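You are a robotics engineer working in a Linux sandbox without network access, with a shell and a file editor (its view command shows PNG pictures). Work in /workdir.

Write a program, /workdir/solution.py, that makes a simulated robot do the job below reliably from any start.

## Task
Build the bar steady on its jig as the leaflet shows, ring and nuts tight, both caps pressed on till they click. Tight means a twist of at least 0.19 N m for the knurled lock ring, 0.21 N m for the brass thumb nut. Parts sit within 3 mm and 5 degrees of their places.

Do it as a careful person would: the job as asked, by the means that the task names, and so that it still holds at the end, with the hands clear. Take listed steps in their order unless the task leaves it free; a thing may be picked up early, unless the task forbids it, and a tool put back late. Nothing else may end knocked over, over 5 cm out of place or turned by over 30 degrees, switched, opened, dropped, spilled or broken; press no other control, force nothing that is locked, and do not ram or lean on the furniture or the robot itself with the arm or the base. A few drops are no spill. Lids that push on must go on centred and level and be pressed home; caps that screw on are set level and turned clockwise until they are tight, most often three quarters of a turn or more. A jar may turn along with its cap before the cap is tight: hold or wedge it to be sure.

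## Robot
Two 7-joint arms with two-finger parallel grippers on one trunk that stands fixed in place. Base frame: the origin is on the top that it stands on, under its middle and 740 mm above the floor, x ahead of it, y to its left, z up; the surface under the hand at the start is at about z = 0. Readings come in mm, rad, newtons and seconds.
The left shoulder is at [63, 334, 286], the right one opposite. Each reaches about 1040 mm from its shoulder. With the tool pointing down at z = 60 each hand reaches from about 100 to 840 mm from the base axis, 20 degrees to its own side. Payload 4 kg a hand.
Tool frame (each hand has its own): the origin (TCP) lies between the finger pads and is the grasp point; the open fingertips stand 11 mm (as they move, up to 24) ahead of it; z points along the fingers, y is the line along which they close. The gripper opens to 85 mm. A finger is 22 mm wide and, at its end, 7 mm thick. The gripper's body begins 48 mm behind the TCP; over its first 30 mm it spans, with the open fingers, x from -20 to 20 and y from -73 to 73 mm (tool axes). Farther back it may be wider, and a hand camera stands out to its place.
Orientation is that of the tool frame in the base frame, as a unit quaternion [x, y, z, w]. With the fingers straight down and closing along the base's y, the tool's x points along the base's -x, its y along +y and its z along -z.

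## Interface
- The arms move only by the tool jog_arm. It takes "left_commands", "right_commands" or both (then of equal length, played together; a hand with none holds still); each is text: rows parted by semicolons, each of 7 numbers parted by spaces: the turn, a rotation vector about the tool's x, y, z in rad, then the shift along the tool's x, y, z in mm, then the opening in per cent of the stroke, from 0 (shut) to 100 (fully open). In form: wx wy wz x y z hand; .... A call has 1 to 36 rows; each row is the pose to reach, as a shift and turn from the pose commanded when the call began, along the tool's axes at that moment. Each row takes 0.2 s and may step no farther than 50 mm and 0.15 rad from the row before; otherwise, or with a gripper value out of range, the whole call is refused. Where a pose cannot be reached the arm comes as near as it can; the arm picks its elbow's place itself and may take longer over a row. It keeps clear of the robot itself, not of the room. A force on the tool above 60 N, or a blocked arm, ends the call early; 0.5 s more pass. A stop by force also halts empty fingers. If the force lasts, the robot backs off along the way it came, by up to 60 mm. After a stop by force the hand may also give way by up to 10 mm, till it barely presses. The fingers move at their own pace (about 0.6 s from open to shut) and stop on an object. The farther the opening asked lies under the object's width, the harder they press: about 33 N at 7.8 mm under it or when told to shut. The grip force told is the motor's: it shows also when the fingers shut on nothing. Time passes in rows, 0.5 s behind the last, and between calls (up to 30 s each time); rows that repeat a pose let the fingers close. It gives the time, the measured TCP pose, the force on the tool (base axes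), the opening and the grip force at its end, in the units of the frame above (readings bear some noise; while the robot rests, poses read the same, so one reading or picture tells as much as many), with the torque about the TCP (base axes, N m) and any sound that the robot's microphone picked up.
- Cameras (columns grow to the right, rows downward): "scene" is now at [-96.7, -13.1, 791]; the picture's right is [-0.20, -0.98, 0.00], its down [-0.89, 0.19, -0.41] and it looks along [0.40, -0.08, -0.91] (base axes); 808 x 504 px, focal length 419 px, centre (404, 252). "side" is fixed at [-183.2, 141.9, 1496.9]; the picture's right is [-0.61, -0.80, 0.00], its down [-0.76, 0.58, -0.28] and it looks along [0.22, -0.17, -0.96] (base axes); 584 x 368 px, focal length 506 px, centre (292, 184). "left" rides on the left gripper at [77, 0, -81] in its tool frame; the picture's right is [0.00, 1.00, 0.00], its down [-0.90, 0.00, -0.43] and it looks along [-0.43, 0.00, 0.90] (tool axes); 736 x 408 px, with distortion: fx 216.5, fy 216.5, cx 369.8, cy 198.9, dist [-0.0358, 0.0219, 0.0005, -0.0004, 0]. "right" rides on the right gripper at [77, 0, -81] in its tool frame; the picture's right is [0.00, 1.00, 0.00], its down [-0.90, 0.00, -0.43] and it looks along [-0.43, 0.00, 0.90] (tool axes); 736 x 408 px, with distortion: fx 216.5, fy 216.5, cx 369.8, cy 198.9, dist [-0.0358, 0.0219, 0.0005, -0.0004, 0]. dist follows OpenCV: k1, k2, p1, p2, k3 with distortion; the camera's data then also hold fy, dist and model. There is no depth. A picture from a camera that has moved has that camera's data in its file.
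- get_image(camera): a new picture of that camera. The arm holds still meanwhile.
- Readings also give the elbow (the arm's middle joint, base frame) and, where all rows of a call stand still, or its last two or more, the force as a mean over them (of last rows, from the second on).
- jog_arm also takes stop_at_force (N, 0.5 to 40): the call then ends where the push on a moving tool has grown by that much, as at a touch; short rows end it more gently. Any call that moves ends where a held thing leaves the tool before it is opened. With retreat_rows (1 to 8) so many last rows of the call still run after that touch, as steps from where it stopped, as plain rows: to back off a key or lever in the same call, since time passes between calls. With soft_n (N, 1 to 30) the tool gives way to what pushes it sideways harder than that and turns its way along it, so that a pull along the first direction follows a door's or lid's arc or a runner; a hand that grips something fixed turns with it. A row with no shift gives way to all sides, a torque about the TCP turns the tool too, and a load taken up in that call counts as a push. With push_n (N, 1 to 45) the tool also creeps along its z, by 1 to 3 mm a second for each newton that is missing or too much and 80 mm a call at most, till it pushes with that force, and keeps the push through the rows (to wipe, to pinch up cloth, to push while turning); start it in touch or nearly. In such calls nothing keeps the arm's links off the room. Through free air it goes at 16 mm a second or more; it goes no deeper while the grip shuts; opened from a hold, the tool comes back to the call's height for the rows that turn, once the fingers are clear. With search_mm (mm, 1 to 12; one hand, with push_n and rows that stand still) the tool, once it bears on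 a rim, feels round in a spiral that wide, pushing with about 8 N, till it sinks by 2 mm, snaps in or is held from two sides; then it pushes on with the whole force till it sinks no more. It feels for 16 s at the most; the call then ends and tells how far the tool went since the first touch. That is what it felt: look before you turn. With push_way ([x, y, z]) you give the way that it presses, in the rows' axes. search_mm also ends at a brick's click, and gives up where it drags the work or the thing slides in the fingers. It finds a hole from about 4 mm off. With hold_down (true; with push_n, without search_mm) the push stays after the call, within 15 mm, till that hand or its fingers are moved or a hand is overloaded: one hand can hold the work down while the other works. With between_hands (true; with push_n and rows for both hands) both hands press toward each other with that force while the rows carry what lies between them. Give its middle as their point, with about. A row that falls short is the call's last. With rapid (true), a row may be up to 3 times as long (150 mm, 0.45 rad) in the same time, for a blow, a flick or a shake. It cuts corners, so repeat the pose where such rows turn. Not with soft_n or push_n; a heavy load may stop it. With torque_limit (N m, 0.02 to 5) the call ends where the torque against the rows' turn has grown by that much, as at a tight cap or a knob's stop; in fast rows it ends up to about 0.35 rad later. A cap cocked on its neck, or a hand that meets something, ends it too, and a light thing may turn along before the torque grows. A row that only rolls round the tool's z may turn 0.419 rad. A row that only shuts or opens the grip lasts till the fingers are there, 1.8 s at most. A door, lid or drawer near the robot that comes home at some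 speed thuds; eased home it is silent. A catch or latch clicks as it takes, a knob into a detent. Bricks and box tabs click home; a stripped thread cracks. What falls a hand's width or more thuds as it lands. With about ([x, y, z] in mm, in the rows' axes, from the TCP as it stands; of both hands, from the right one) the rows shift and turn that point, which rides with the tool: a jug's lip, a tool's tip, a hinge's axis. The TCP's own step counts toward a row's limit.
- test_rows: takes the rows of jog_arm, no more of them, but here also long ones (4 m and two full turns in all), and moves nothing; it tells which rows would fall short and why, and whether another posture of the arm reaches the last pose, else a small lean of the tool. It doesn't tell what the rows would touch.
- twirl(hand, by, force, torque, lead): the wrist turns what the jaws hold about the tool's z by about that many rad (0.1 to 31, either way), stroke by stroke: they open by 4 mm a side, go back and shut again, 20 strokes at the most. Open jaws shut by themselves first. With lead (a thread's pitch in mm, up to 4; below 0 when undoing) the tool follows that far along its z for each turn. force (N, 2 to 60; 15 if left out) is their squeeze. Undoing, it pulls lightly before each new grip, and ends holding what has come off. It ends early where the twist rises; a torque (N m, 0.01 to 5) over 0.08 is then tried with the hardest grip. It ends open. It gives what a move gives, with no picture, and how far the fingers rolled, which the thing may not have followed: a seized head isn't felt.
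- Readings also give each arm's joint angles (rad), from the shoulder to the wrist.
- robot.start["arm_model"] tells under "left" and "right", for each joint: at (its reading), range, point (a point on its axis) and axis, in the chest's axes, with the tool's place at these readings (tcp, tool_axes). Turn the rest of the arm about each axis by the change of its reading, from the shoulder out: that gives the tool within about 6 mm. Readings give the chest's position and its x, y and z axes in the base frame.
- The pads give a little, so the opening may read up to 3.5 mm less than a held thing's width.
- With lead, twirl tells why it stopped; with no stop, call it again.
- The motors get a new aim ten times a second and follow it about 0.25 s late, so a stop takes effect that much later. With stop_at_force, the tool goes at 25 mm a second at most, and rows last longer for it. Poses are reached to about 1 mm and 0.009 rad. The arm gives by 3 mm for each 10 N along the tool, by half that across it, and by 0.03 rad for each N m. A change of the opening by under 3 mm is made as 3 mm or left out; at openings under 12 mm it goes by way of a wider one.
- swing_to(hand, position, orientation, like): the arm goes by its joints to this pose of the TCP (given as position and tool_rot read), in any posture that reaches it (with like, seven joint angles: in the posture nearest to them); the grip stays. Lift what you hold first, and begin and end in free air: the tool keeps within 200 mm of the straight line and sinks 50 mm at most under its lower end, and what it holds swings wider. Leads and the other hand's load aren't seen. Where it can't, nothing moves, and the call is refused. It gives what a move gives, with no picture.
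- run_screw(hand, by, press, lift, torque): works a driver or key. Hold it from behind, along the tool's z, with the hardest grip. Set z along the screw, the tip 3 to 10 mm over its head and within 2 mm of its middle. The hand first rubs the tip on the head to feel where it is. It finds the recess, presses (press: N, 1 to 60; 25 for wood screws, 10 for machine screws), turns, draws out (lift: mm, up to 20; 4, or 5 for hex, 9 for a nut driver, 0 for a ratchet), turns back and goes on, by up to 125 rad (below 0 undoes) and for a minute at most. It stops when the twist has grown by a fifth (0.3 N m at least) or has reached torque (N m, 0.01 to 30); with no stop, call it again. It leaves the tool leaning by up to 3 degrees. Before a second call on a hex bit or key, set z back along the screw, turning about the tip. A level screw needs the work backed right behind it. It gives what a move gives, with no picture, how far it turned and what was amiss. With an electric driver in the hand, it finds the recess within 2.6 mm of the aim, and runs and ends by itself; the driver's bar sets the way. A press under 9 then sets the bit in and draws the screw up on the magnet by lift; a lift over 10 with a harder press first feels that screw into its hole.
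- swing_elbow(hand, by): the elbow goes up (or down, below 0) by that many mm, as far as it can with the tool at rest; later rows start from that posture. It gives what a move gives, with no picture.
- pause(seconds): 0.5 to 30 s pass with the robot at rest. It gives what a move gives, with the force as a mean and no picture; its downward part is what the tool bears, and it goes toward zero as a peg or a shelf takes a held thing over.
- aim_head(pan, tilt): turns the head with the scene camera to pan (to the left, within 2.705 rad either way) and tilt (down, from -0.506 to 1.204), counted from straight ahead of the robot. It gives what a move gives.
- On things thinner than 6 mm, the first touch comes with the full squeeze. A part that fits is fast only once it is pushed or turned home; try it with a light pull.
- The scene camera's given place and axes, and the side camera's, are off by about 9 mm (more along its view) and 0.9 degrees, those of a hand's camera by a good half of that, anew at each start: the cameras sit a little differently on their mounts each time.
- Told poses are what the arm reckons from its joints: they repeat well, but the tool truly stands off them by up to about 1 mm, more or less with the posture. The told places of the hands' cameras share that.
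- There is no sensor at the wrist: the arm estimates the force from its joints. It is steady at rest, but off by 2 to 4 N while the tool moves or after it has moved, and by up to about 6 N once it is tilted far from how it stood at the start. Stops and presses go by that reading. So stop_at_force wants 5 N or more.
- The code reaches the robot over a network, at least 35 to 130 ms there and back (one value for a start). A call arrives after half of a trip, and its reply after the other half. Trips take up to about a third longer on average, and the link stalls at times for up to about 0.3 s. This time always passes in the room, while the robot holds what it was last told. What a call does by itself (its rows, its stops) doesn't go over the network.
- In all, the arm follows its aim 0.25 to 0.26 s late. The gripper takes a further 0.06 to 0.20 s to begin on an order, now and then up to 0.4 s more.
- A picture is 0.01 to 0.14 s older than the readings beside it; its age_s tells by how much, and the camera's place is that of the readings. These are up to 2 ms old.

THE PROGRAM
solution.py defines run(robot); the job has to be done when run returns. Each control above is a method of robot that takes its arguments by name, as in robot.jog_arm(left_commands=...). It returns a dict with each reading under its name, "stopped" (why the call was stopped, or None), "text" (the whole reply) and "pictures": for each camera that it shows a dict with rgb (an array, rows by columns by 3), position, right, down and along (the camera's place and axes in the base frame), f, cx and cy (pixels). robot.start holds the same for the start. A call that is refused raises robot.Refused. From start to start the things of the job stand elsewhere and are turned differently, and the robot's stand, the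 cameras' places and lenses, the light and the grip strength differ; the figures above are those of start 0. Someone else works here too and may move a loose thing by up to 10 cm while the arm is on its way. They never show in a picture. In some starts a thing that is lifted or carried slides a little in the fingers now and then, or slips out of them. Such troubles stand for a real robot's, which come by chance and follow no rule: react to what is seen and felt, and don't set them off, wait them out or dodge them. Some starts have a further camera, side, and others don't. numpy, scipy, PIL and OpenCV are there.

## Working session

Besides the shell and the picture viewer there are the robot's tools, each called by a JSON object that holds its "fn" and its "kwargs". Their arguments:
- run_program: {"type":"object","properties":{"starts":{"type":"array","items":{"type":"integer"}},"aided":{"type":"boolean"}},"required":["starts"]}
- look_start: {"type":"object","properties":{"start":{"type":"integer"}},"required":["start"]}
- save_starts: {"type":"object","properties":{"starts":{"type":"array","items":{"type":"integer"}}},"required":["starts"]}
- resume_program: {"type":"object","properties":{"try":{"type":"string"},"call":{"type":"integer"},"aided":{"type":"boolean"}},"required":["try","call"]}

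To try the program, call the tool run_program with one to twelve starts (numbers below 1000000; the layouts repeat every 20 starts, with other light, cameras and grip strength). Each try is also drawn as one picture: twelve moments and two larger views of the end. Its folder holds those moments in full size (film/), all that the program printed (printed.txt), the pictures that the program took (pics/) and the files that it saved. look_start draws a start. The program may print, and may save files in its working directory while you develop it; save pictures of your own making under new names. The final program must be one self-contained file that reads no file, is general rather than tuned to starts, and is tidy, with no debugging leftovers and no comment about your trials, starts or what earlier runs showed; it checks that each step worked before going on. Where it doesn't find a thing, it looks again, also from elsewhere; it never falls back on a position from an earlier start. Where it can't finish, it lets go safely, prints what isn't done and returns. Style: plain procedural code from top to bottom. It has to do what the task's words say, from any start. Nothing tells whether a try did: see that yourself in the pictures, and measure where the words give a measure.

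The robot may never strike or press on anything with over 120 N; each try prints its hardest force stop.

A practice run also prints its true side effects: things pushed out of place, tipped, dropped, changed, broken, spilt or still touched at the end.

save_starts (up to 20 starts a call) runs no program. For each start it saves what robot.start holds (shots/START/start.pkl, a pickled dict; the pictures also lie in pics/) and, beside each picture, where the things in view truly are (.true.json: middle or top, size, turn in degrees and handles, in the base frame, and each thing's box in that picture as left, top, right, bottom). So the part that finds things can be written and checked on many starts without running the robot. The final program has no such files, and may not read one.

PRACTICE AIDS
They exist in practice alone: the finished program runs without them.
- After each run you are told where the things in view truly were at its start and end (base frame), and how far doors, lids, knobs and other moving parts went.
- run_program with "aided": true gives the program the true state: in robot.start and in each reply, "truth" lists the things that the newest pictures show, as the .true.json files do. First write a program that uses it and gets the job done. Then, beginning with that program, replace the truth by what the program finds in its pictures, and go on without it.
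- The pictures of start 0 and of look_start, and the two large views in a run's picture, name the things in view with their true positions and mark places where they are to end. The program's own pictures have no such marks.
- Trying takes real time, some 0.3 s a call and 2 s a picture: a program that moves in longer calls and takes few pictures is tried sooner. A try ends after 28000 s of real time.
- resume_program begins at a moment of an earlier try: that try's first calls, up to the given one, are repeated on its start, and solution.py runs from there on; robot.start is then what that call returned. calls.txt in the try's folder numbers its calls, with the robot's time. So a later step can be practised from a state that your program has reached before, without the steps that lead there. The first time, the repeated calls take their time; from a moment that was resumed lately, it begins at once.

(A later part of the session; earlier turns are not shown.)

View /workdir/tmp/a.png

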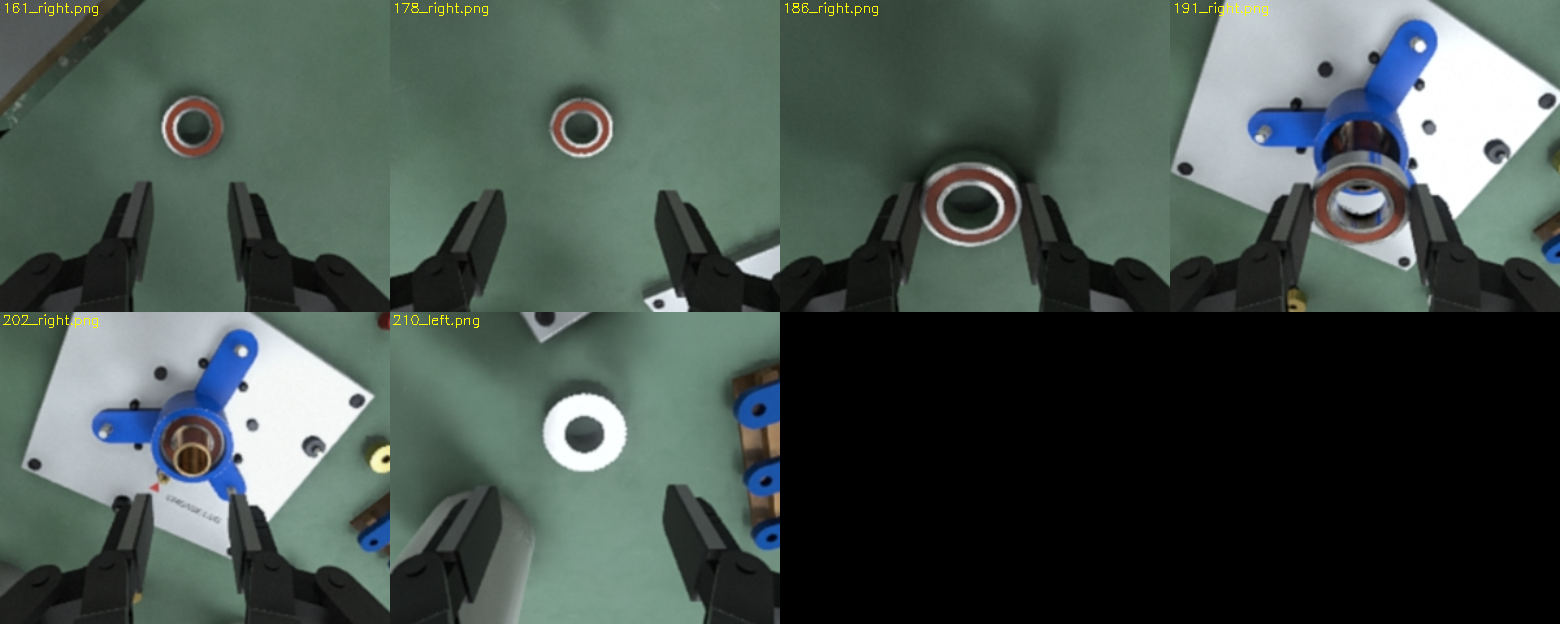

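{"fn": "run_program", "kwargs": {"starts": [112,113,114,115,116,117,118,119,120,132,133,138]}}

```text
start 112: the program ran to its end; ended at 1252 s after 396 calls; force stops 0; side effects: none; picture: runs/032_start112/film.png
truly, at the start (base frame, mm): bronze sleeve middle [248.0, 297.0, 35.0], turned -163.0 degrees; blue steady housing middle [367.0, 270.0, 25.0], turned -100.0 degrees; ball bearing middle [359.0, 426.0, 6.0], turned 59.0 degrees; ball bearing middle [213.0, 141.0, 6.0], turned -64.0 degrees; black spacer ring middle [53.0, 193.0, 6.0], turned -151.0 degrees; short link middle [348.0, -305.0, 19.0], turned -28.0 degrees; short link middle [322.0, -356.0, 19.0], turned -28.0 degrees; short link middle [295.0, -406.0, 19.0], turned -28.0 degrees; knurled lock ring middle [68.0, -235.0, 9.0], turned 16.0 degrees; brass thumb nut middle [115.0, -555.0, 8.0], turned 116.0 degrees; brass thumb nut middle [356.0, -476.0, 8.0], turned 78.0 degrees; brass thumb nut middle [415.0, -515.0, 8.0], turned -92.0 degrees; yellow dust cap middle [442.0, -292.0, 10.0], turned -44.0 degrees; red grease cap middle [138.0, -57.0, 8.0], turned 47.0 degrees; leaflet middle [598.0, -184.0, 133.0], turned -85.0 degrees; rusty tack plate middle [450.0, -980.0, 225.0], turned 0.0 degrees
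truly, at the end (base frame, mm): bronze sleeve middle [62.0, 370.0, 14.0], turned 30.0 degrees; blue steady housing middle [368.0, 270.0, 25.0], turned -99.0 degrees; ball bearing middle [359.0, 426.0, 6.0], turned 59.0 degrees; ball bearing middle [213.0, 141.0, 6.0], turned -64.0 degrees; black spacer ring middle [53.0, 193.0, 6.0], turned -151.0 degrees; short link middle [348.0, -305.0, 19.0], turned -28.0 degrees; short link middle [322.0, -356.0, 19.0], turned -28.0 degrees; short link middle [295.0, -406.0, 19.0], turned -28.0 degrees; knurled lock ring middle [68.0, -235.0, 9.0], turned 16.0 degrees; brass thumb nut middle [115.0, -555.0, 8.0], turned 116.0 degrees; brass thumb nut middle [356.0, -476.0, 8.0], turned 78.0 degrees; brass thumb nut middle [415.0, -515.0, 8.0], turned -92.0 degrees; yellow dust cap middle [442.0, -292.0, 10.0], turned -44.0 degrees
the right arm was stopped on its way: stopped (right hand): the held thing left the tool; the commanded pose is now the measured one; trying again
neither hand can take the sleeve where it lies; trying again
neither hand can take the sleeve where it lies; trying again
neither hand can take the sleeve where it lies; trying again
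neither hand can take the sleeve where it lies; trying again
Stopped: neither hand can take the sleeve where it lies. Not done: sleeve, housing, bearing, spacer, bearing, lock ring, link, link, link, nut, nut, nut, red cap, yellow cap

start 113: the program ran to its end; ended at 2093 s after 1209 calls; force stops 0; side effects: none; picture: runs/032_start113/film.png
truly, at the start (base frame, mm): bronze sleeve middle [379.0, 504.0, 35.0], turned 100.0 degrees; blue steady housing middle [482.0, 290.0, 25.0], turned -34.0 degrees; ball bearing middle [316.0, 416.0, 6.0], turned 145.0 degrees; ball bearing middle [217.0, 323.0, 6.0], turned -42.0 degrees; black spacer ring middle [627.0, 517.0, 6.0], turned 110.0 degrees; short link middle [114.0, -65.0, 19.0], turned -48.0 degrees; short link middle [72.0, -104.0, 19.0], turned -48.0 degrees; short link middle [29.0, -142.0, 19.0], turned -48.0 degrees; knurled lock ring middle [-98.0, 152.0, 9.0], turned -168.0 degrees; brass thumb nut middle [191.0, -3.0, 8.0], turned -46.0 degrees; brass thumb nut middle [267.0, -133.0, 8.0], turned 81.0 degrees; brass thumb nut middle [10.0, 135.0, 8.0], turned 147.0 degrees; yellow dust cap middle [63.0, 192.0, 10.0], turned 112.0 degrees; red grease cap middle [114.0, 236.0, 8.0], turned 165.0 degrees; leaflet middle [551.0, -26.0, 133.0], turned -134.0 degrees; wooden link rest middle [72.0, -104.0, 8.0], turned -48.0 degrees
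truly, at the end (base frame, mm): bronze sleeve middle [288.0, 130.0, 47.0], turned 25.0 degrees; blue steady housing middle [297.0, 120.0, 37.0], turned -135.0 degrees; ball bearing middle [288.0, 130.0, 50.0], turned 87.0 degrees; ball bearing middle [288.0, 130.0, 26.0], turned -60.0 degrees; black spacer ring middle [288.0, 130.0, 38.0], turned 65.0 degrees; short link middle [230.0, 73.0, 26.0], turned -75.0 degrees; short link middle [267.0, 208.0, 26.0], turned -15.0 degrees; short link middle [366.0, 108.0, 26.0], turned 44.0 degrees; knurled lock ring middle [288.0, 130.0, 66.0], turned 94.0 degrees; brass thumb nut middle [337.0, 80.0, 38.0], turned 23.0 degrees; brass thumb nut middle [306.0, 197.0, 38.0], turned -144.0 degrees; brass thumb nut middle [220.0, 112.0, 38.0], turned -122.0 degrees; yellow dust cap middle [288.0, 130.0, 84.0], turned 81.0 degrees; red grease cap middle [252.0, 165.0, 38.0], turned 112.0 degrees
the right arm was stopped on its way: stopped (right hand): the held thing left the tool; the commanded pose is now the measured one; trying again
The bar steady is built.

start 114: the program ran to its end; ended at 1750 s after 1009 calls; force stops 0; side effects: none; picture: runs/032_start114/film.png
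truly, at the start (base frame, mm): bronze sleeve middle [247.0, -317.0, 35.0], turned -27.0 degrees; blue steady housing middle [387.0, 301.0, 25.0], turned -25.0 degrees; ball bearing middle [266.0, 114.0, 6.0], turned 139.0 degrees; ball bearing middle [94.0, -78.0, 6.0], turned -158.0 degrees; black spacer ring middle [106.0, 199.0, 6.0], turned -78.0 degrees; short link middle [394.0, -352.0, 19.0], turned -2.0 degrees; short link middle [392.0, -409.0, 19.0], turned -2.0 degrees; short link middle [391.0, -466.0, 19.0], turned -2.0 degrees; knurled lock ring middle [175.0, -569.0, 9.0], turned 64.0 degrees; brass thumb nut middle [300.0, -427.0, 8.0], turned 160.0 degrees; brass thumb nut middle [470.0, -256.0, 8.0], turned -55.0 degrees; brass thumb nut middle [172.0, -440.0, 8.0], turned -48.0 degrees; yellow dust cap middle [173.0, -364.0, 10.0], turned 126.0 degrees; red grease cap middle [374.0, -258.0, 8.0], turned -56.0 degrees; leaflet middle [605.0, -83.0, 133.0], turned -90.0 degrees; wooden link rest middle [392.0, -409.0, 8.0], turned -2.0 degrees
truly, at the end (base frame, mm): bronze sleeve middle [312.0, -105.0, 47.0], turned -16.0 degrees; blue steady housing middle [325.0, -105.0, 37.0], turned -90.0 degrees; ball bearing middle [312.0, -105.0, 26.0], turned 123.0 degrees; ball bearing middle [312.0, -105.0, 50.0], turned -134.0 degrees; black spacer ring middle [312.0, -105.0, 38.0], turned -147.0 degrees; short link middle [382.0, -64.0, 26.0], turned 90.0 degrees; short link middle [243.0, -65.0, 26.0], turned 30.0 degrees; short link middle [311.0, -186.0, 26.0], turned -30.0 degrees; knurled lock ring middle [312.0, -105.0, 66.0], turned -171.0 degrees; brass thumb nut middle [382.0, -106.0, 38.0], turned -46.0 degrees; brass thumb nut middle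 [277.0, -44.0, 38.0], turned -23.0 degrees; brass thumb nut middle [277.0, -165.0, 38.0], turned -33.0 degrees; yellow dust cap middle [312.0, -105.0, 84.0], turned -180.0 degrees; red grease cap middle [262.0, -105.0, 38.0], turned 31.0 degrees
the housing does not go on; trying again
the housing slipped out of the fingers; trying again
the right arm was stopped on its way: stopped (right hand): the held thing left the tool; the commanded pose is now the measured one; trying again
the fingers did not close on the middle of the link; trying again
The bar steady is built.

start 115: the program ran to its end; ended at 769 s after 444 calls; force stops 0; side effects: none; picture: runs/032_start115/film.png
truly, at the start (base frame, mm): bronze sleeve middle [268.0, 473.0, 35.0], turned -159.0 degrees; blue steady housing middle [235.0, 656.0, 25.0], turned 175.0 degrees; ball bearing middle [-19.0, 779.0, 6.0], turned 132.0 degrees; ball bearing middle [3.0, 211.0, 6.0], turned -4.0 degrees; black spacer ring middle [33.0, 427.0, 6.0], turned -32.0 degrees; short link middle [125.0, 59.0, 19.0], turned 24.0 degrees; short link middle [148.0, 7.0, 19.0], turned 24.0 degrees; short link middle [170.0, -45.0, 19.0], turned 24.0 degrees; knurled lock ring middle [-107.0, -45.0, 9.0], turned -157.0 degrees; brass thumb nut middle [309.0, -105.0, 8.0], turned -128.0 degrees; brass thumb nut middle [-41.0, 132.0, 8.0], turned -165.0 degrees; brass thumb nut middle [-64.0, -145.0, 8.0], turned -149.0 degrees; yellow dust cap middle [155.0, -131.0, 10.0], turned -116.0 degrees; red grease cap middle [79.0, 564.0, 8.0], turned 23.0 degrees; leaflet middle [439.0, 335.0, 133.0], turned -95.0 degrees; wooden link rest middle [148.0, 7.0, 8.0], turned 24.0 degrees
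truly, at the end (base frame, mm): bronze sleeve middle [162.0, 245.0, 47.0], turned 61.0 degrees; blue steady housing middle [175.0, 245.0, 37.0], turned -90.0 degrees; ball bearing middle [162.0, 245.0, 50.0], turned -27.0 degrees; ball bearing middle [162.0, 245.0, 26.0], turned 16.0 degrees; black spacer ring middle [162.0, 245.0, 38.0], turned 123.0 degrees; short link middle [125.0, 59.0, 19.0], turned 24.0 degrees; short link middle [148.0, 7.0, 19.0], turned 24.0 degrees; short link middle [232.0, 286.0, 26.0], turned 90.0 degrees; knurled lock ring middle [162.0, 245.0, 66.0], turned 81.0 degrees; brass thumb nut middle [309.0, -105.0, 8.0], turned -128.0 degrees; brass thumb nut middle [-41.0, 132.0, 8.0], turned -165.0 degrees; brass thumb nut middle [-64.0, -145.0, 8.0], turned -149.0 degrees; yellow dust cap middle [155.0, -131.0, 10.0], turned -116.0 degrees; red grease cap middle [79.0, 564.0, 8.0], turned 23.0 degrees; rusty tack plate middle [300.0, -630.0, 225.0], turned 0.0 degrees; top tool cabinet drawer middle [261.0, -800.0, 132.0], slid to 0.0 (shut 0.0, open 375.0)
truly, parts that move: top tool cabinet drawer slides from 0 (shut) to 375 (open) mm: 0 at the start, 0 to 0 on the way, 0 at the end; second tool cabinet drawer slides from 0 (shut) to 375 (open) mm: 0 at the start, 0 to 0 on the way, 0 at the end
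the fingers did not close on the middle of the spacer; trying again
Stopped: no hand gets to the place of the link. Not done: link, link, nut, nut, nut, red cap, yellow cap

start 116: the program ran to its end; ended at 1891 s after 1168 calls; force stops 0; side effects: none; picture: runs/032_start116/film.png
truly, at the start (base frame, mm): bronze sleeve middle [141.0, -193.0, 35.0], turned -174.0 degrees; blue steady housing middle [485.0, 265.0, 25.0], turned 17.0 degrees; ball bearing middle [329.0, 339.0, 6.0], turned 120.0 degrees; ball bearing middle [235.0, 290.0, 6.0], turned -7.0 degrees; black spacer ring middle [307.0, 95.0, 6.0], turned -154.0 degrees; short link middle [283.0, -280.0, 19.0], turned 3.0 degrees; short link middle [286.0, -336.0, 19.0], turned 3.0 degrees; short link middle [289.0, -393.0, 19.0], turned 3.0 degrees; knurled lock ring middle [131.0, 43.0, 9.0], turned 42.0 degrees; brass thumb nut middle [404.0, -311.0, 8.0], turned 58.0 degrees; brass thumb nut middle [181.0, -308.0, 8.0], turned -105.0 degrees; brass thumb nut middle [187.0, -427.0, 8.0], turned -61.0 degrees; yellow dust cap middle [375.0, -561.0, 10.0], turned 172.0 degrees; red grease cap middle [32.0, 169.0, 8.0], turned -41.0 degrees; leaflet middle [588.0, -117.0, 133.0], turned -89.0 degrees; wooden link rest middle [286.0, -336.0, 8.0], turned 3.0 degrees
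truly, at the end (base frame, mm): bronze sleeve middle [312.0, -105.0, 47.0], turned -149.0 degrees; blue steady housing middle [325.0, -105.0, 37.0], turned -90.0 degrees; ball bearing middle [312.0, -105.0, 50.0], turned 62.0 degrees; ball bearing middle [312.0, -105.0, 26.0], turned -30.0 degrees; black spacer ring middle [312.0, -105.0, 38.0], turned -177.0 degrees; short link middle [242.0, -65.0, 26.0], turned 30.0 degrees; short link middle [382.0, -65.0, 26.0], turned -90.0 degrees; short link middle [312.0, -185.0, 26.0], turned -30.0 degrees; knurled lock ring middle [312.0, -105.0, 66.0], turned 28.0 degrees; brass thumb nut middle [382.0, -106.0, 38.0], turned -155.0 degrees; brass thumb nut middle [277.0, -44.0, 38.0], turned -30.0 degrees; brass thumb nut middle [276.0, -165.0, 38.0], turned 10.0 degrees; yellow dust cap middle [312.0, -105.0, 84.0], turned -115.0 degrees; red grease cap middle [262.0, -105.0, 38.0], turned -7.0 degrees
the fingers did not close on the middle of the spacer; trying again
The bar steady is built.

start 117: the program ran to its end; ended at 1461 s after 866 calls; force stops 0; side effects: none; picture: runs/032_start117/film.png
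truly, at the start (base frame, mm): bronze sleeve middle [248.0, 282.0, 35.0], turned 149.0 degrees; blue steady housing middle [382.0, 225.0, 25.0], turned 2.0 degrees; ball bearing middle [460.0, 27.0, 6.0], turned 97.0 degrees; ball bearing middle [148.0, 147.0, 6.0], turned -11.0 degrees; black spacer ring middle [242.0, 196.0, 6.0], turned 66.0 degrees; short link middle [370.0, -283.0, 19.0], turned 1.0 degrees; short link middle [371.0, -340.0, 19.0], turned 1.0 degrees; short link middle [372.0, -397.0, 19.0], turned 1.0 degrees; knurled lock ring middle [311.0, 46.0, 9.0], turned 159.0 degrees; brass thumb nut middle [385.0, -477.0, 8.0], turned -22.0 degrees; brass thumb nut middle [269.0, -414.0, 8.0], turned -19.0 degrees; brass thumb nut middle [188.0, -495.0, 8.0], turned -4.0 degrees; yellow dust cap middle [287.0, -517.0, 10.0], turned 105.0 degrees; red grease cap middle [161.0, 28.0, 8.0], turned -146.0 degrees; leaflet middle [623.0, -88.0, 133.0], turned -90.0 degrees; rusty tack plate middle [450.0, -980.0, 225.0], turned 0.0 degrees
truly, at the end (base frame, mm): bronze sleeve middle [312.0, -105.0, 47.0], turned 125.0 degrees; blue steady housing middle [325.0, -105.0, 37.0], turned -90.0 degrees; ball bearing middle [312.0, -105.0, 26.0], turned 102.0 degrees; ball bearing middle [312.0, -105.0, 50.0], turned -38.0 degrees; black spacer ring middle [312.0, -105.0, 38.0], turned 35.0 degrees; short link middle [311.0, -186.0, 26.0], turned -30.0 degrees; short link middle [242.0, -64.0, 26.0], turned 30.0 degrees; short link middle [382.0, -64.0, 26.0], turned 89.0 degrees; knurled lock ring middle [312.0, -105.0, 66.0], turned -163.0 degrees; brass thumb nut middle [382.0, -105.0, 38.0], turned 132.0 degrees; brass thumb nut middle [277.0,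 -44.0, 38.0], turned 93.0 degrees; brass thumb nut middle [277.0, -166.0, 38.0], turned 134.0 degrees; yellow dust cap middle [312.0, -105.0, 84.0], turned -172.0 degrees; red grease cap middle [262.0, -105.0, 38.0], turned -104.0 degrees
The bar steady is built.

start 118: the program ran to its end; ended at 1938 s after 1170 calls; force stops 0; side effects: none; picture: runs/032_start118/film.png
truly, at the start (base frame, mm): bronze sleeve middle [-4.0, 585.0, 35.0], turned 27.0 degrees; blue steady housing middle [129.0, 489.0, 25.0], turned 108.0 degrees; ball bearing middle [333.0, 246.0, 6.0], turned 59.0 degrees; ball bearing middle [207.0, 345.0, 6.0], turned 82.0 degrees; black spacer ring middle [139.0, 686.0, 6.0], turned -98.0 degrees; short link middle [248.0, -2.0, 19.0], turned -34.0 degrees; short link middle [216.0, -49.0, 19.0], turned -34.0 degrees; short link middle [184.0, -97.0, 19.0], turned -34.0 degrees; knurled lock ring middle [-16.0, 91.0, 9.0], turned -97.0 degrees; brass thumb nut middle [148.0, -219.0, 8.0], turned 156.0 degrees; brass thumb nut middle [-25.0, -164.0, 8.0], turned -24.0 degrees; brass thumb nut middle [339.0, -138.0, 8.0], turned -153.0 degrees; yellow dust cap middle [83.0, -84.0, 10.0], turned -53.0 degrees; red grease cap middle [277.0, 542.0, 8.0], turned 56.0 degrees; leaflet middle [490.0, 113.0, 133.0], turned -87.0 degrees; wooden link rest middle [216.0, -49.0, 8.0], turned -34.0 degrees
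truly, at the end (base frame, mm): bronze sleeve middle [212.0, 195.0, 47.0], turned -74.0 degrees; blue steady housing middle [225.0, 195.0, 37.0], turned -90.0 degrees; ball bearing middle [212.0, 195.0, 50.0], turned 73.0 degrees; ball bearing middle [212.0, 195.0, 26.0], turned 89.0 degrees; black spacer ring middle [212.0, 195.0, 38.0], turned 37.0 degrees; short link middle [142.0, 236.0, 26.0], turned 30.0 degrees; short link middle [282.0, 235.0, 26.0], turned 90.0 degrees; short link middle [212.0, 114.0, 26.0], turned -30.0 degrees; knurled lock ring middle [212.0, 195.0, 66.0], turned -123.0 degrees; brass thumb nut middle [177.0, 256.0, 38.0], turned -87.0 degrees; brass thumb nut middle [177.0, 134.0, 38.0], turned 121.0 degrees; brass thumb nut middle [282.0, 195.0, 38.0], turned -91.0 degrees; yellow dust cap middle [212.0, 195.0, 84.0], turned 2.0 degrees; red grease cap middle [162.0, 195.0, 38.0], turned -104.0 degrees; rusty tack plate middle [350.0, -680.0, 225.0], turned 0.0 degrees; top tool cabinet drawer middle [311.0, -850.0, 132.0], slid to 0.0 (shut 0.0, open 375.0)
truly, parts that move: top tool cabinet drawer slides from 0 (shut) to 375 (open) mm: 0 at the start, 0 to 0 on the way, 0 at the end
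The bar steady is built.

start 119: the program ran to its end; ended at 1748 s after 1002 calls; force stops 0; side effects: none; picture: runs/032_start119/film.png
truly, at the start (base frame, mm): bronze sleeve middle [447.0, -132.0, 35.0], turned 159.0 degrees; blue steady housing middle [314.0, 171.0, 25.0], turned -85.0 degrees; ball bearing middle [237.0, 35.0, 6.0], turned -44.0 degrees; ball bearing middle [133.0, -24.0, 6.0], turned 5.0 degrees; black spacer ring middle [41.0, 112.0, 6.0], turned 51.0 degrees; short link middle [375.0, -350.0, 19.0], turned 3.0 degrees; short link middle [379.0, -407.0, 19.0], turned 3.0 degrees; short link middle [382.0, -464.0, 19.0], turned 3.0 degrees; knurled lock ring middle [95.0, -113.0, 9.0], turned -19.0 degrees; brass thumb nut middle [435.0, -210.0, 8.0], turned -124.0 degrees; brass thumb nut middle [158.0, -295.0, 8.0], turned -20.0 degrees; brass thumb nut middle [266.0, -521.0, 8.0], turned 157.0 degrees; yellow dust cap middle [407.0, -562.0, 10.0], turned -166.0 degrees; red grease cap middle [99.0, 30.0, 8.0], turned 170.0 degrees; leaflet middle [586.0, -107.0, 133.0], turned -88.0 degrees; wooden link rest middle [379.0, -407.0, 8.0], turned 3.0 degrees
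truly, at the end (base frame, mm): bronze sleeve middle [312.0, -155.0, 47.0], turned 143.0 degrees; blue steady housing middle [325.0, -155.0, 37.0], turned -90.0 degrees; ball bearing middle [312.0, -155.0, 26.0], turned -42.0 degrees; ball bearing middle [312.0, -155.0, 50.0], turned -9.0 degrees; black spacer ring middle [312.0, -155.0, 38.0], turned 65.0 degrees; short link middle [243.0, -115.0, 26.0], turned 29.0 degrees; short link middle [312.0, -236.0, 26.0], turned -30.0 degrees; short link middle [382.0, -115.0, 26.0], turned 90.0 degrees; knurled lock ring middle [312.0, -155.0, 66.0], turned 42.0 degrees; brass thumb nut middle [277.0, -94.0, 38.0], turned 45.0 degrees; brass thumb nut middle [277.0, -216.0, 38.0], turned 139.0 degrees; brass thumb nut middle [382.0, -155.0, 38.0], turned -21.0 degrees; yellow dust cap middle [312.0, -155.0, 84.0], turned -102.0 degrees; red grease cap middle [262.0, -155.0, 38.0], turned -154.0 degrees
the fingers did not close on the middle of the spacer; trying again
the right arm was stopped on its way: stopped (right hand): the held thing left the tool; the commanded pose is now the measured one; trying again
the left arm was stopped on its way: stopped (left hand): the held thing left the tool; the commanded pose is now the measured one; trying again
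the right arm was stopped on its way: stopped (right hand): the held thing left the tool; the commanded pose is now the measured one; trying again
The bar steady is built.

start 120: the program ran to its end; ended at 1181 s after 523 calls; force stops 0; side effects: none; picture: runs/032_start120/film.png
truly, at the start (base frame, mm): bronze sleeve middle [120.0, 193.0, 35.0], turned 140.0 degrees; blue steady housing middle [389.0, 260.0, 25.0], turned 105.0 degrees; ball bearing middle [118.0, 29.0, 6.0], turned -149.0 degrees; ball bearing middle [29.0, 85.0, 6.0], turned -5.0 degrees; black spacer ring middle [308.0, 93.0, 6.0], turned 25.0 degrees; short link middle [238.0, -361.0, 19.0], turned 14.0 degrees; short link middle [251.0, -416.0, 19.0], turned 14.0 degrees; short link middle [265.0, -471.0, 19.0], turned 14.0 degrees; knurled lock ring middle [125.0, -147.0, 9.0], turned 95.0 degrees; brass thumb nut middle [308.0, -290.0, 8.0], turned -162.0 degrees; brass thumb nut middle [162.0, -251.0, 8.0], turned -123.0 degrees; brass thumb nut middle [466.0, -473.0, 8.0], turned 2.0 degrees; yellow dust cap middle [524.0, -431.0, 10.0], turned 34.0 degrees; red grease cap middle [454.0, -34.0, 8.0], turned -36.0 degrees; leaflet middle [589.0, -91.0, 133.0], turned -88.0 degrees; rusty tack plate middle [450.0, -980.0, 225.0], turned 0.0 degrees
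truly, at the end (base frame, mm): bronze sleeve middle [212.0, 98.0, 14.0], turned 118.0 degrees; blue steady housing middle [112.0, 171.0, 25.0], turned -60.0 degrees; ball bearing middle [313.0, -105.0, 18.0], turned -126.0 degrees; ball bearing middle [100.0, 164.0, 49.0], turned 4.0 degrees; black spacer ring middle [312.0, -105.0, 30.0], turned 7.0 degrees; short link middle [238.0, -361.0, 19.0], turned 14.0 degrees; short link middle [251.0, -416.0, 19.0], turned 14.0 degrees; short link middle [265.0, -471.0, 19.0], turned 14.0 degrees; knurled lock ring middle [125.0, -147.0, 9.0], turned 95.0 degrees; brass thumb nut middle [308.0, -290.0, 8.0], turned -162.0 degrees; brass thumb nut middle [162.0, -251.0, 8.0], turned -123.0 degrees; brass thumb nut middle [466.0, -473.0, 8.0], turned 2.0 degrees; yellow dust cap middle [524.0, -431.0, 10.0], turned 34.0 degrees; red grease cap middle [454.0, -34.0, 8.0], turned -36.0 degrees
the right arm was stopped on its way: stopped (right hand): the held thing left the tool; the commanded pose is now the measured one; trying again
the bearing does not go on; trying again
the bearing sticks in the housing's mouth; trying again
the bearing is not where it was seen; trying again
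no bearing is to be seen; trying again
no bearing is to be seen; trying again
Stopped: no bearing is to be seen. Not done: bearing, lock ring, link, link, link, nut, nut, nut, red cap, yellow cap

start 132: the program ran to its end; ended at 1685 s after 1057 calls; force stops 0; side effects: none; picture: runs/032_start132/film.png
truly, at the start (base frame, mm): bronze sleeve middle [248.0, 297.0, 35.0], turned -163.0 degrees; blue steady housing middle [367.0, 270.0, 25.0], turned -100.0 degrees; ball bearing middle [359.0, 426.0, 6.0], turned 59.0 degrees; ball bearing middle [213.0, 141.0, 6.0], turned -64.0 degrees; black spacer ring middle [53.0, 193.0, 6.0], turned -151.0 degrees; short link middle [348.0, -305.0, 19.0], turned -28.0 degrees; short link middle [322.0, -356.0, 19.0], turned -28.0 degrees; short link middle [295.0, -406.0, 19.0], turned -28.0 degrees; knurled lock ring middle [68.0, -235.0, 9.0], turned 16.0 degrees; brass thumb nut middle [115.0, -555.0, 8.0], turned 116.0 degrees; brass thumb nut middle [356.0, -476.0, 8.0], turned 78.0 degrees; brass thumb nut middle [415.0, -515.0, 8.0], turned -92.0 degrees; yellow dust cap middle [442.0, -292.0, 10.0], turned -44.0 degrees; red grease cap middle [138.0, -57.0, 8.0], turned 47.0 degrees; leaflet middle [598.0, -184.0, 133.0], turned -85.0 degrees; wooden link rest middle [322.0, -356.0, 8.0], turned -28.0 degrees
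truly, at the end (base frame, mm): bronze sleeve middle [312.0, -105.0, 47.0], turned 173.0 degrees; blue steady housing middle [325.0, -105.0, 37.0], turned -90.0 degrees; ball bearing middle [312.0, -105.0, 50.0], turned -20.0 degrees; ball bearing middle [312.0, -105.0, 26.0], turned -90.0 degrees; black spacer ring middle [312.0, -105.0, 38.0], turned 167.0 degrees; short link middle [383.0, -65.0, 26.0], turned -90.0 degrees; short link middle [243.0, -64.0, 26.0], turned 30.0 degrees; short link middle [312.0, -186.0, 26.0], turned -31.0 degrees; knurled lock ring middle [312.0, -105.0, 66.0], turned 10.0 degrees; brass thumb nut middle [277.0, -166.0, 38.0], turned -47.0 degrees; brass thumb nut middle [278.0, -44.0, 38.0], turned -10.0 degrees; brass thumb nut middle [382.0, -105.0, 38.0], turned 82.0 degrees; yellow dust cap middle [312.0, -105.0, 84.0], turned -2.0 degrees; red grease cap middle [262.0, -105.0, 38.0], turned 131.0 degrees
The bar steady is built.

start 133: the program ran to its end; ended at 1498 s after 903 calls; force stops 0; side effects: none; picture: runs/032_start133/film.png
truly, at the start (base frame, mm): bronze sleeve middle [379.0, 504.0, 35.0], turned 100.0 degrees; blue steady housing middle [482.0, 290.0, 25.0], turned -34.0 degrees; ball bearing middle [315.0, 417.0, 6.0], turned 145.0 degrees; ball bearing middle [217.0, 323.0, 6.0], turned -42.0 degrees; black spacer ring middle [627.0, 518.0, 6.0], turned 110.0 degrees; short link middle [114.0, -65.0, 19.0], turned -48.0 degrees; short link middle [72.0, -104.0, 19.0], turned -48.0 degrees; short link middle [29.0, -142.0, 19.0], turned -48.0 degrees; knurled lock ring middle [-98.0, 152.0, 9.0], turned -168.0 degrees; brass thumb nut middle [191.0, -3.0, 8.0], turned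 -46.0 degrees; brass thumb nut middle [267.0, -133.0, 8.0], turned 81.0 degrees; brass thumb nut middle [10.0, 135.0, 8.0], turned 147.0 degrees; yellow dust cap middle [63.0, 192.0, 10.0], turned 112.0 degrees; red grease cap middle [114.0, 236.0, 8.0], turned 165.0 degrees; leaflet middle [551.0, -26.0, 133.0], turned -134.0 degrees; wooden link rest middle [72.0, -104.0, 8.0], turned -48.0 degrees
truly, at the end (base frame, mm): bronze sleeve middle [288.0, 130.0, 47.0], turned 28.0 degrees; blue steady housing middle [297.0, 120.0, 37.0], turned -135.0 degrees; ball bearing middle [288.0, 130.0, 50.0], turned 92.0 degrees; ball bearing middle [288.0, 130.0, 26.0], turned -55.0 degrees; black spacer ring middle [288.0, 130.0, 38.0], turned 58.0 degrees; short link middle [230.0, 72.0, 26.0], turned -75.0 degrees; short link middle [267.0, 208.0, 26.0], turned -15.0 degrees; short link middle [366.0, 108.0, 26.0], turned 45.0 degrees; knurled lock ring middle [288.0, 130.0, 66.0], turned 97.0 degrees; brass thumb nut middle [337.0, 80.0, 38.0], turned 20.0 degrees; brass thumb nut middle [306.0, 197.0, 38.0], turned -145.0 degrees; brass thumb nut middle [220.0, 112.0, 38.0], turned -130.0 degrees; yellow dust cap middle [288.0, 130.0, 84.0], turned 86.0 degrees; red grease cap middle [252.0, 165.0, 38.0], turned 141.0 degrees
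The bar steady is built.

start 138: the program ran to its end; ended at 2111 s after 1207 calls; force stops 0; side effects: none; picture: runs/032_start138/film.png
truly, at the start (base frame, mm): bronze sleeve middle [-4.0, 585.0, 35.0], turned 27.0 degrees; blue steady housing middle [129.0, 489.0, 25.0], turned 108.0 degrees; ball bearing middle [333.0, 246.0, 6.0], turned 59.0 degrees; ball bearing middle [207.0, 345.0, 6.0], turned 82.0 degrees; black spacer ring middle [139.0, 686.0, 6.0], turned -98.0 degrees; short link middle [248.0, -2.0, 19.0], turned -34.0 degrees; short link middle [216.0, -49.0, 19.0], turned -34.0 degrees; short link middle [184.0, -97.0, 19.0], turned -34.0 degrees; knurled lock ring middle [-16.0, 91.0, 9.0], turned -97.0 degrees; brass thumb nut middle [148.0, -219.0, 8.0], turned 156.0 degrees; brass thumb nut middle [-25.0, -164.0, 8.0], turned -24.0 degrees; brass thumb nut middle [339.0, -138.0, 8.0], turned -153.0 degrees; yellow dust cap middle [83.0, -84.0, 10.0], turned -53.0 degrees; red grease cap middle [277.0, 542.0, 8.0], turned 56.0 degrees; leaflet middle [490.0, 113.0, 133.0], turned -87.0 degrees; wooden link rest middle [216.0, -49.0, 8.0], turned -34.0 degrees
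truly, at the end (base frame, mm): bronze sleeve middle [212.0, 195.0, 47.0], turned -82.0 degrees; blue steady housing middle [225.0, 195.0, 37.0], turned -90.0 degrees; ball bearing middle [212.0, 195.0, 50.0], turned 160.0 degrees; ball bearing middle [212.0, 195.0, 26.0], turned 78.0 degrees; black spacer ring middle [212.0, 195.0, 38.0], turned 33.0 degrees; short link middle [142.0, 236.0, 26.0], turned 30.0 degrees; short link middle [282.0, 236.0, 26.0], turned 89.0 degrees; short link middle [212.0, 114.0, 26.0], turned -30.0 degrees; knurled lock ring middle [212.0, 195.0, 66.0], turned -98.0 degrees; brass thumb nut middle [282.0, 195.0, 38.0], turned 29.0 degrees; brass thumb nut middle [177.0, 135.0, 38.0], turned 129.0 degrees; brass thumb nut middle [177.0, 256.0, 38.0], turned -137.0 degrees; yellow dust cap middle [212.0, 195.0, 84.0], turned 59.0 degrees; red grease cap middle [162.0, 196.0, 38.0], turned 18.0 degrees; rusty tack plate middle [350.0, -680.0, 225.0], turned 0.0 degrees; top tool cabinet drawer middle [311.0, -850.0, 132.0], slid to 0.0 (shut 0.0, open 375.0)
truly, parts that move: top tool cabinet drawer slides from 0 (shut) to 375 (open) mm: 0 at the start, 0 to 0 on the way, 0 at the end
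the right arm was stopped on its way: stopped (right hand): the held thing left the tool; the commanded pose is now the measured one; trying again
the right arm was stopped on its way: stopped (right hand): the held thing left the tool; the commanded pose is now the measured one; trying again
the bearing slipped out of the fingers; trying again
the left arm was stopped on its way: stopped (left hand): the held thing left the tool; the commanded pose is now the measured one; trying again
the left arm was stopped on its way: stopped (left hand): the held thing left the tool; the commanded pose is now the measured one; trying again
The bar steady is built.
```

```bash
cd /workdir && ls runs | tail -30 && wc -l src/*.py
```

```text
030_start82
030_start83
030_start84
030_start85
030_start93
030_start98
031_start100
031_start101
031_start102
031_start103
031_start104
031_start105
031_start106
031_start107
031_start108
031_start109
031_start110
031_start111
032_start112
032_start113
032_start114
032_start115
032_start116
032_start117
032_start118
032_start119
032_start120
032_start132
032_start133
032_start138
   105 src/p0_head.py
   289 src/p1_cam.py
   268 src/p2_arm.py
   435 src/p3_parts.py
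   268 src/p5_look.py
   308 src/p6_fetch.py
   267 src/p7_fit.py
    74 src/p8_run.py
  2014 total
```

```bash
cd /workdir && cat runs/032_start120/printed.txt; ls runs/032_start120 runs/032_start120/pics | head -150; wc -l runs/032_start120/calls.txt
```

```text
the right arm was stopped on its way: stopped (right hand): the held thing left the tool; the commanded pose is now the measured one; trying again
the bearing does not go on; trying again
the bearing sticks in the housing's mouth; trying again
the bearing is not where it was seen; trying again
no bearing is to be seen; trying again
no bearing is to be seen; trying again
Stopped: no bearing is to be seen. Not done: bearing, lock ring, link, link, link, nut, nut, nut, red cap, yellow cap
runs/032_start120:
calls.txt
film
film.png
pics
printed.txt
solution.py

runs/032_start120/pics:
000_left.json
000_left.png
000_right.json
000_right.png
000_scene.json
000_scene.png
000_side.json
000_side.png
001_scene.json
001_scene.png
008_left.json
008_left.png
010_left.json
010_left.png
013_left.json
013_left.png
015_left.json
015_left.png
018_left.json
018_left.png
026_right.json
026_right.png
029_right.json
029_right.png
032_right.json
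032_right.png
034_right.json
034_right.png
037_right.json
037_right.png
042_scene.json
042_scene.png
044_scene.json
044_scene.png
046_scene.json
046_scene.png
048_scene.json
048_scene.png
052_right.json
052_right.png
061_right.json
061_right.png
065_right.json
065_right.png
072_right.json
072_right.png
079_left.json
079_left.png
087_left.json
087_left.png
094_left.json
094_left.png
101_left.json
101_left.png
109_right.json
109_right.png
121_right.json
121_right.png
123_right.json
123_right.png
131_right.json
131_right.png
136_right.json
136_right.png
147_right.json
147_right.png
163_right.json
163_right.png
171_right.json
171_right.png
176_right.json
176_right.png
199_right.json
199_right.png
201_right.json
201_right.png
204_right.json
204_right.png
208_right.json
208_right.png
216_left.json
216_left.png
232_left.json
232_left.png
239_left.json
239_left.png
244_left.json
244_left.png
254_left.json
254_left.png
261_left.json
261_left.png
267_left.json
267_left.png
279_scene.json
279_scene.png
282_right.json
282_right.png
284_right.json
284_right.png
286_right.json
286_right.png
288_right.json
288_right.png
291_right.json
291_right.png
293_right.json
293_right.png
297_scene.json
297_scene.png
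299_scene.json
299_scene.png
302_right.json
302_right.png
304_right.json
304_right.png
311_left.json
311_left.png
315_right.json
315_right.png
317_right.json
317_right.png
319_right.json
319_right.png
321_right.json
321_right.png
323_right.json
323_right.png
326_right.json
326_right.png
331_left.json
331_left.png
333_left.json
333_left.png
336_left.json
336_left.png
339_left.json
339_left.png
341_left.json
341_left.png
343_left.json
523 runs/032_start120/calls.txt
```

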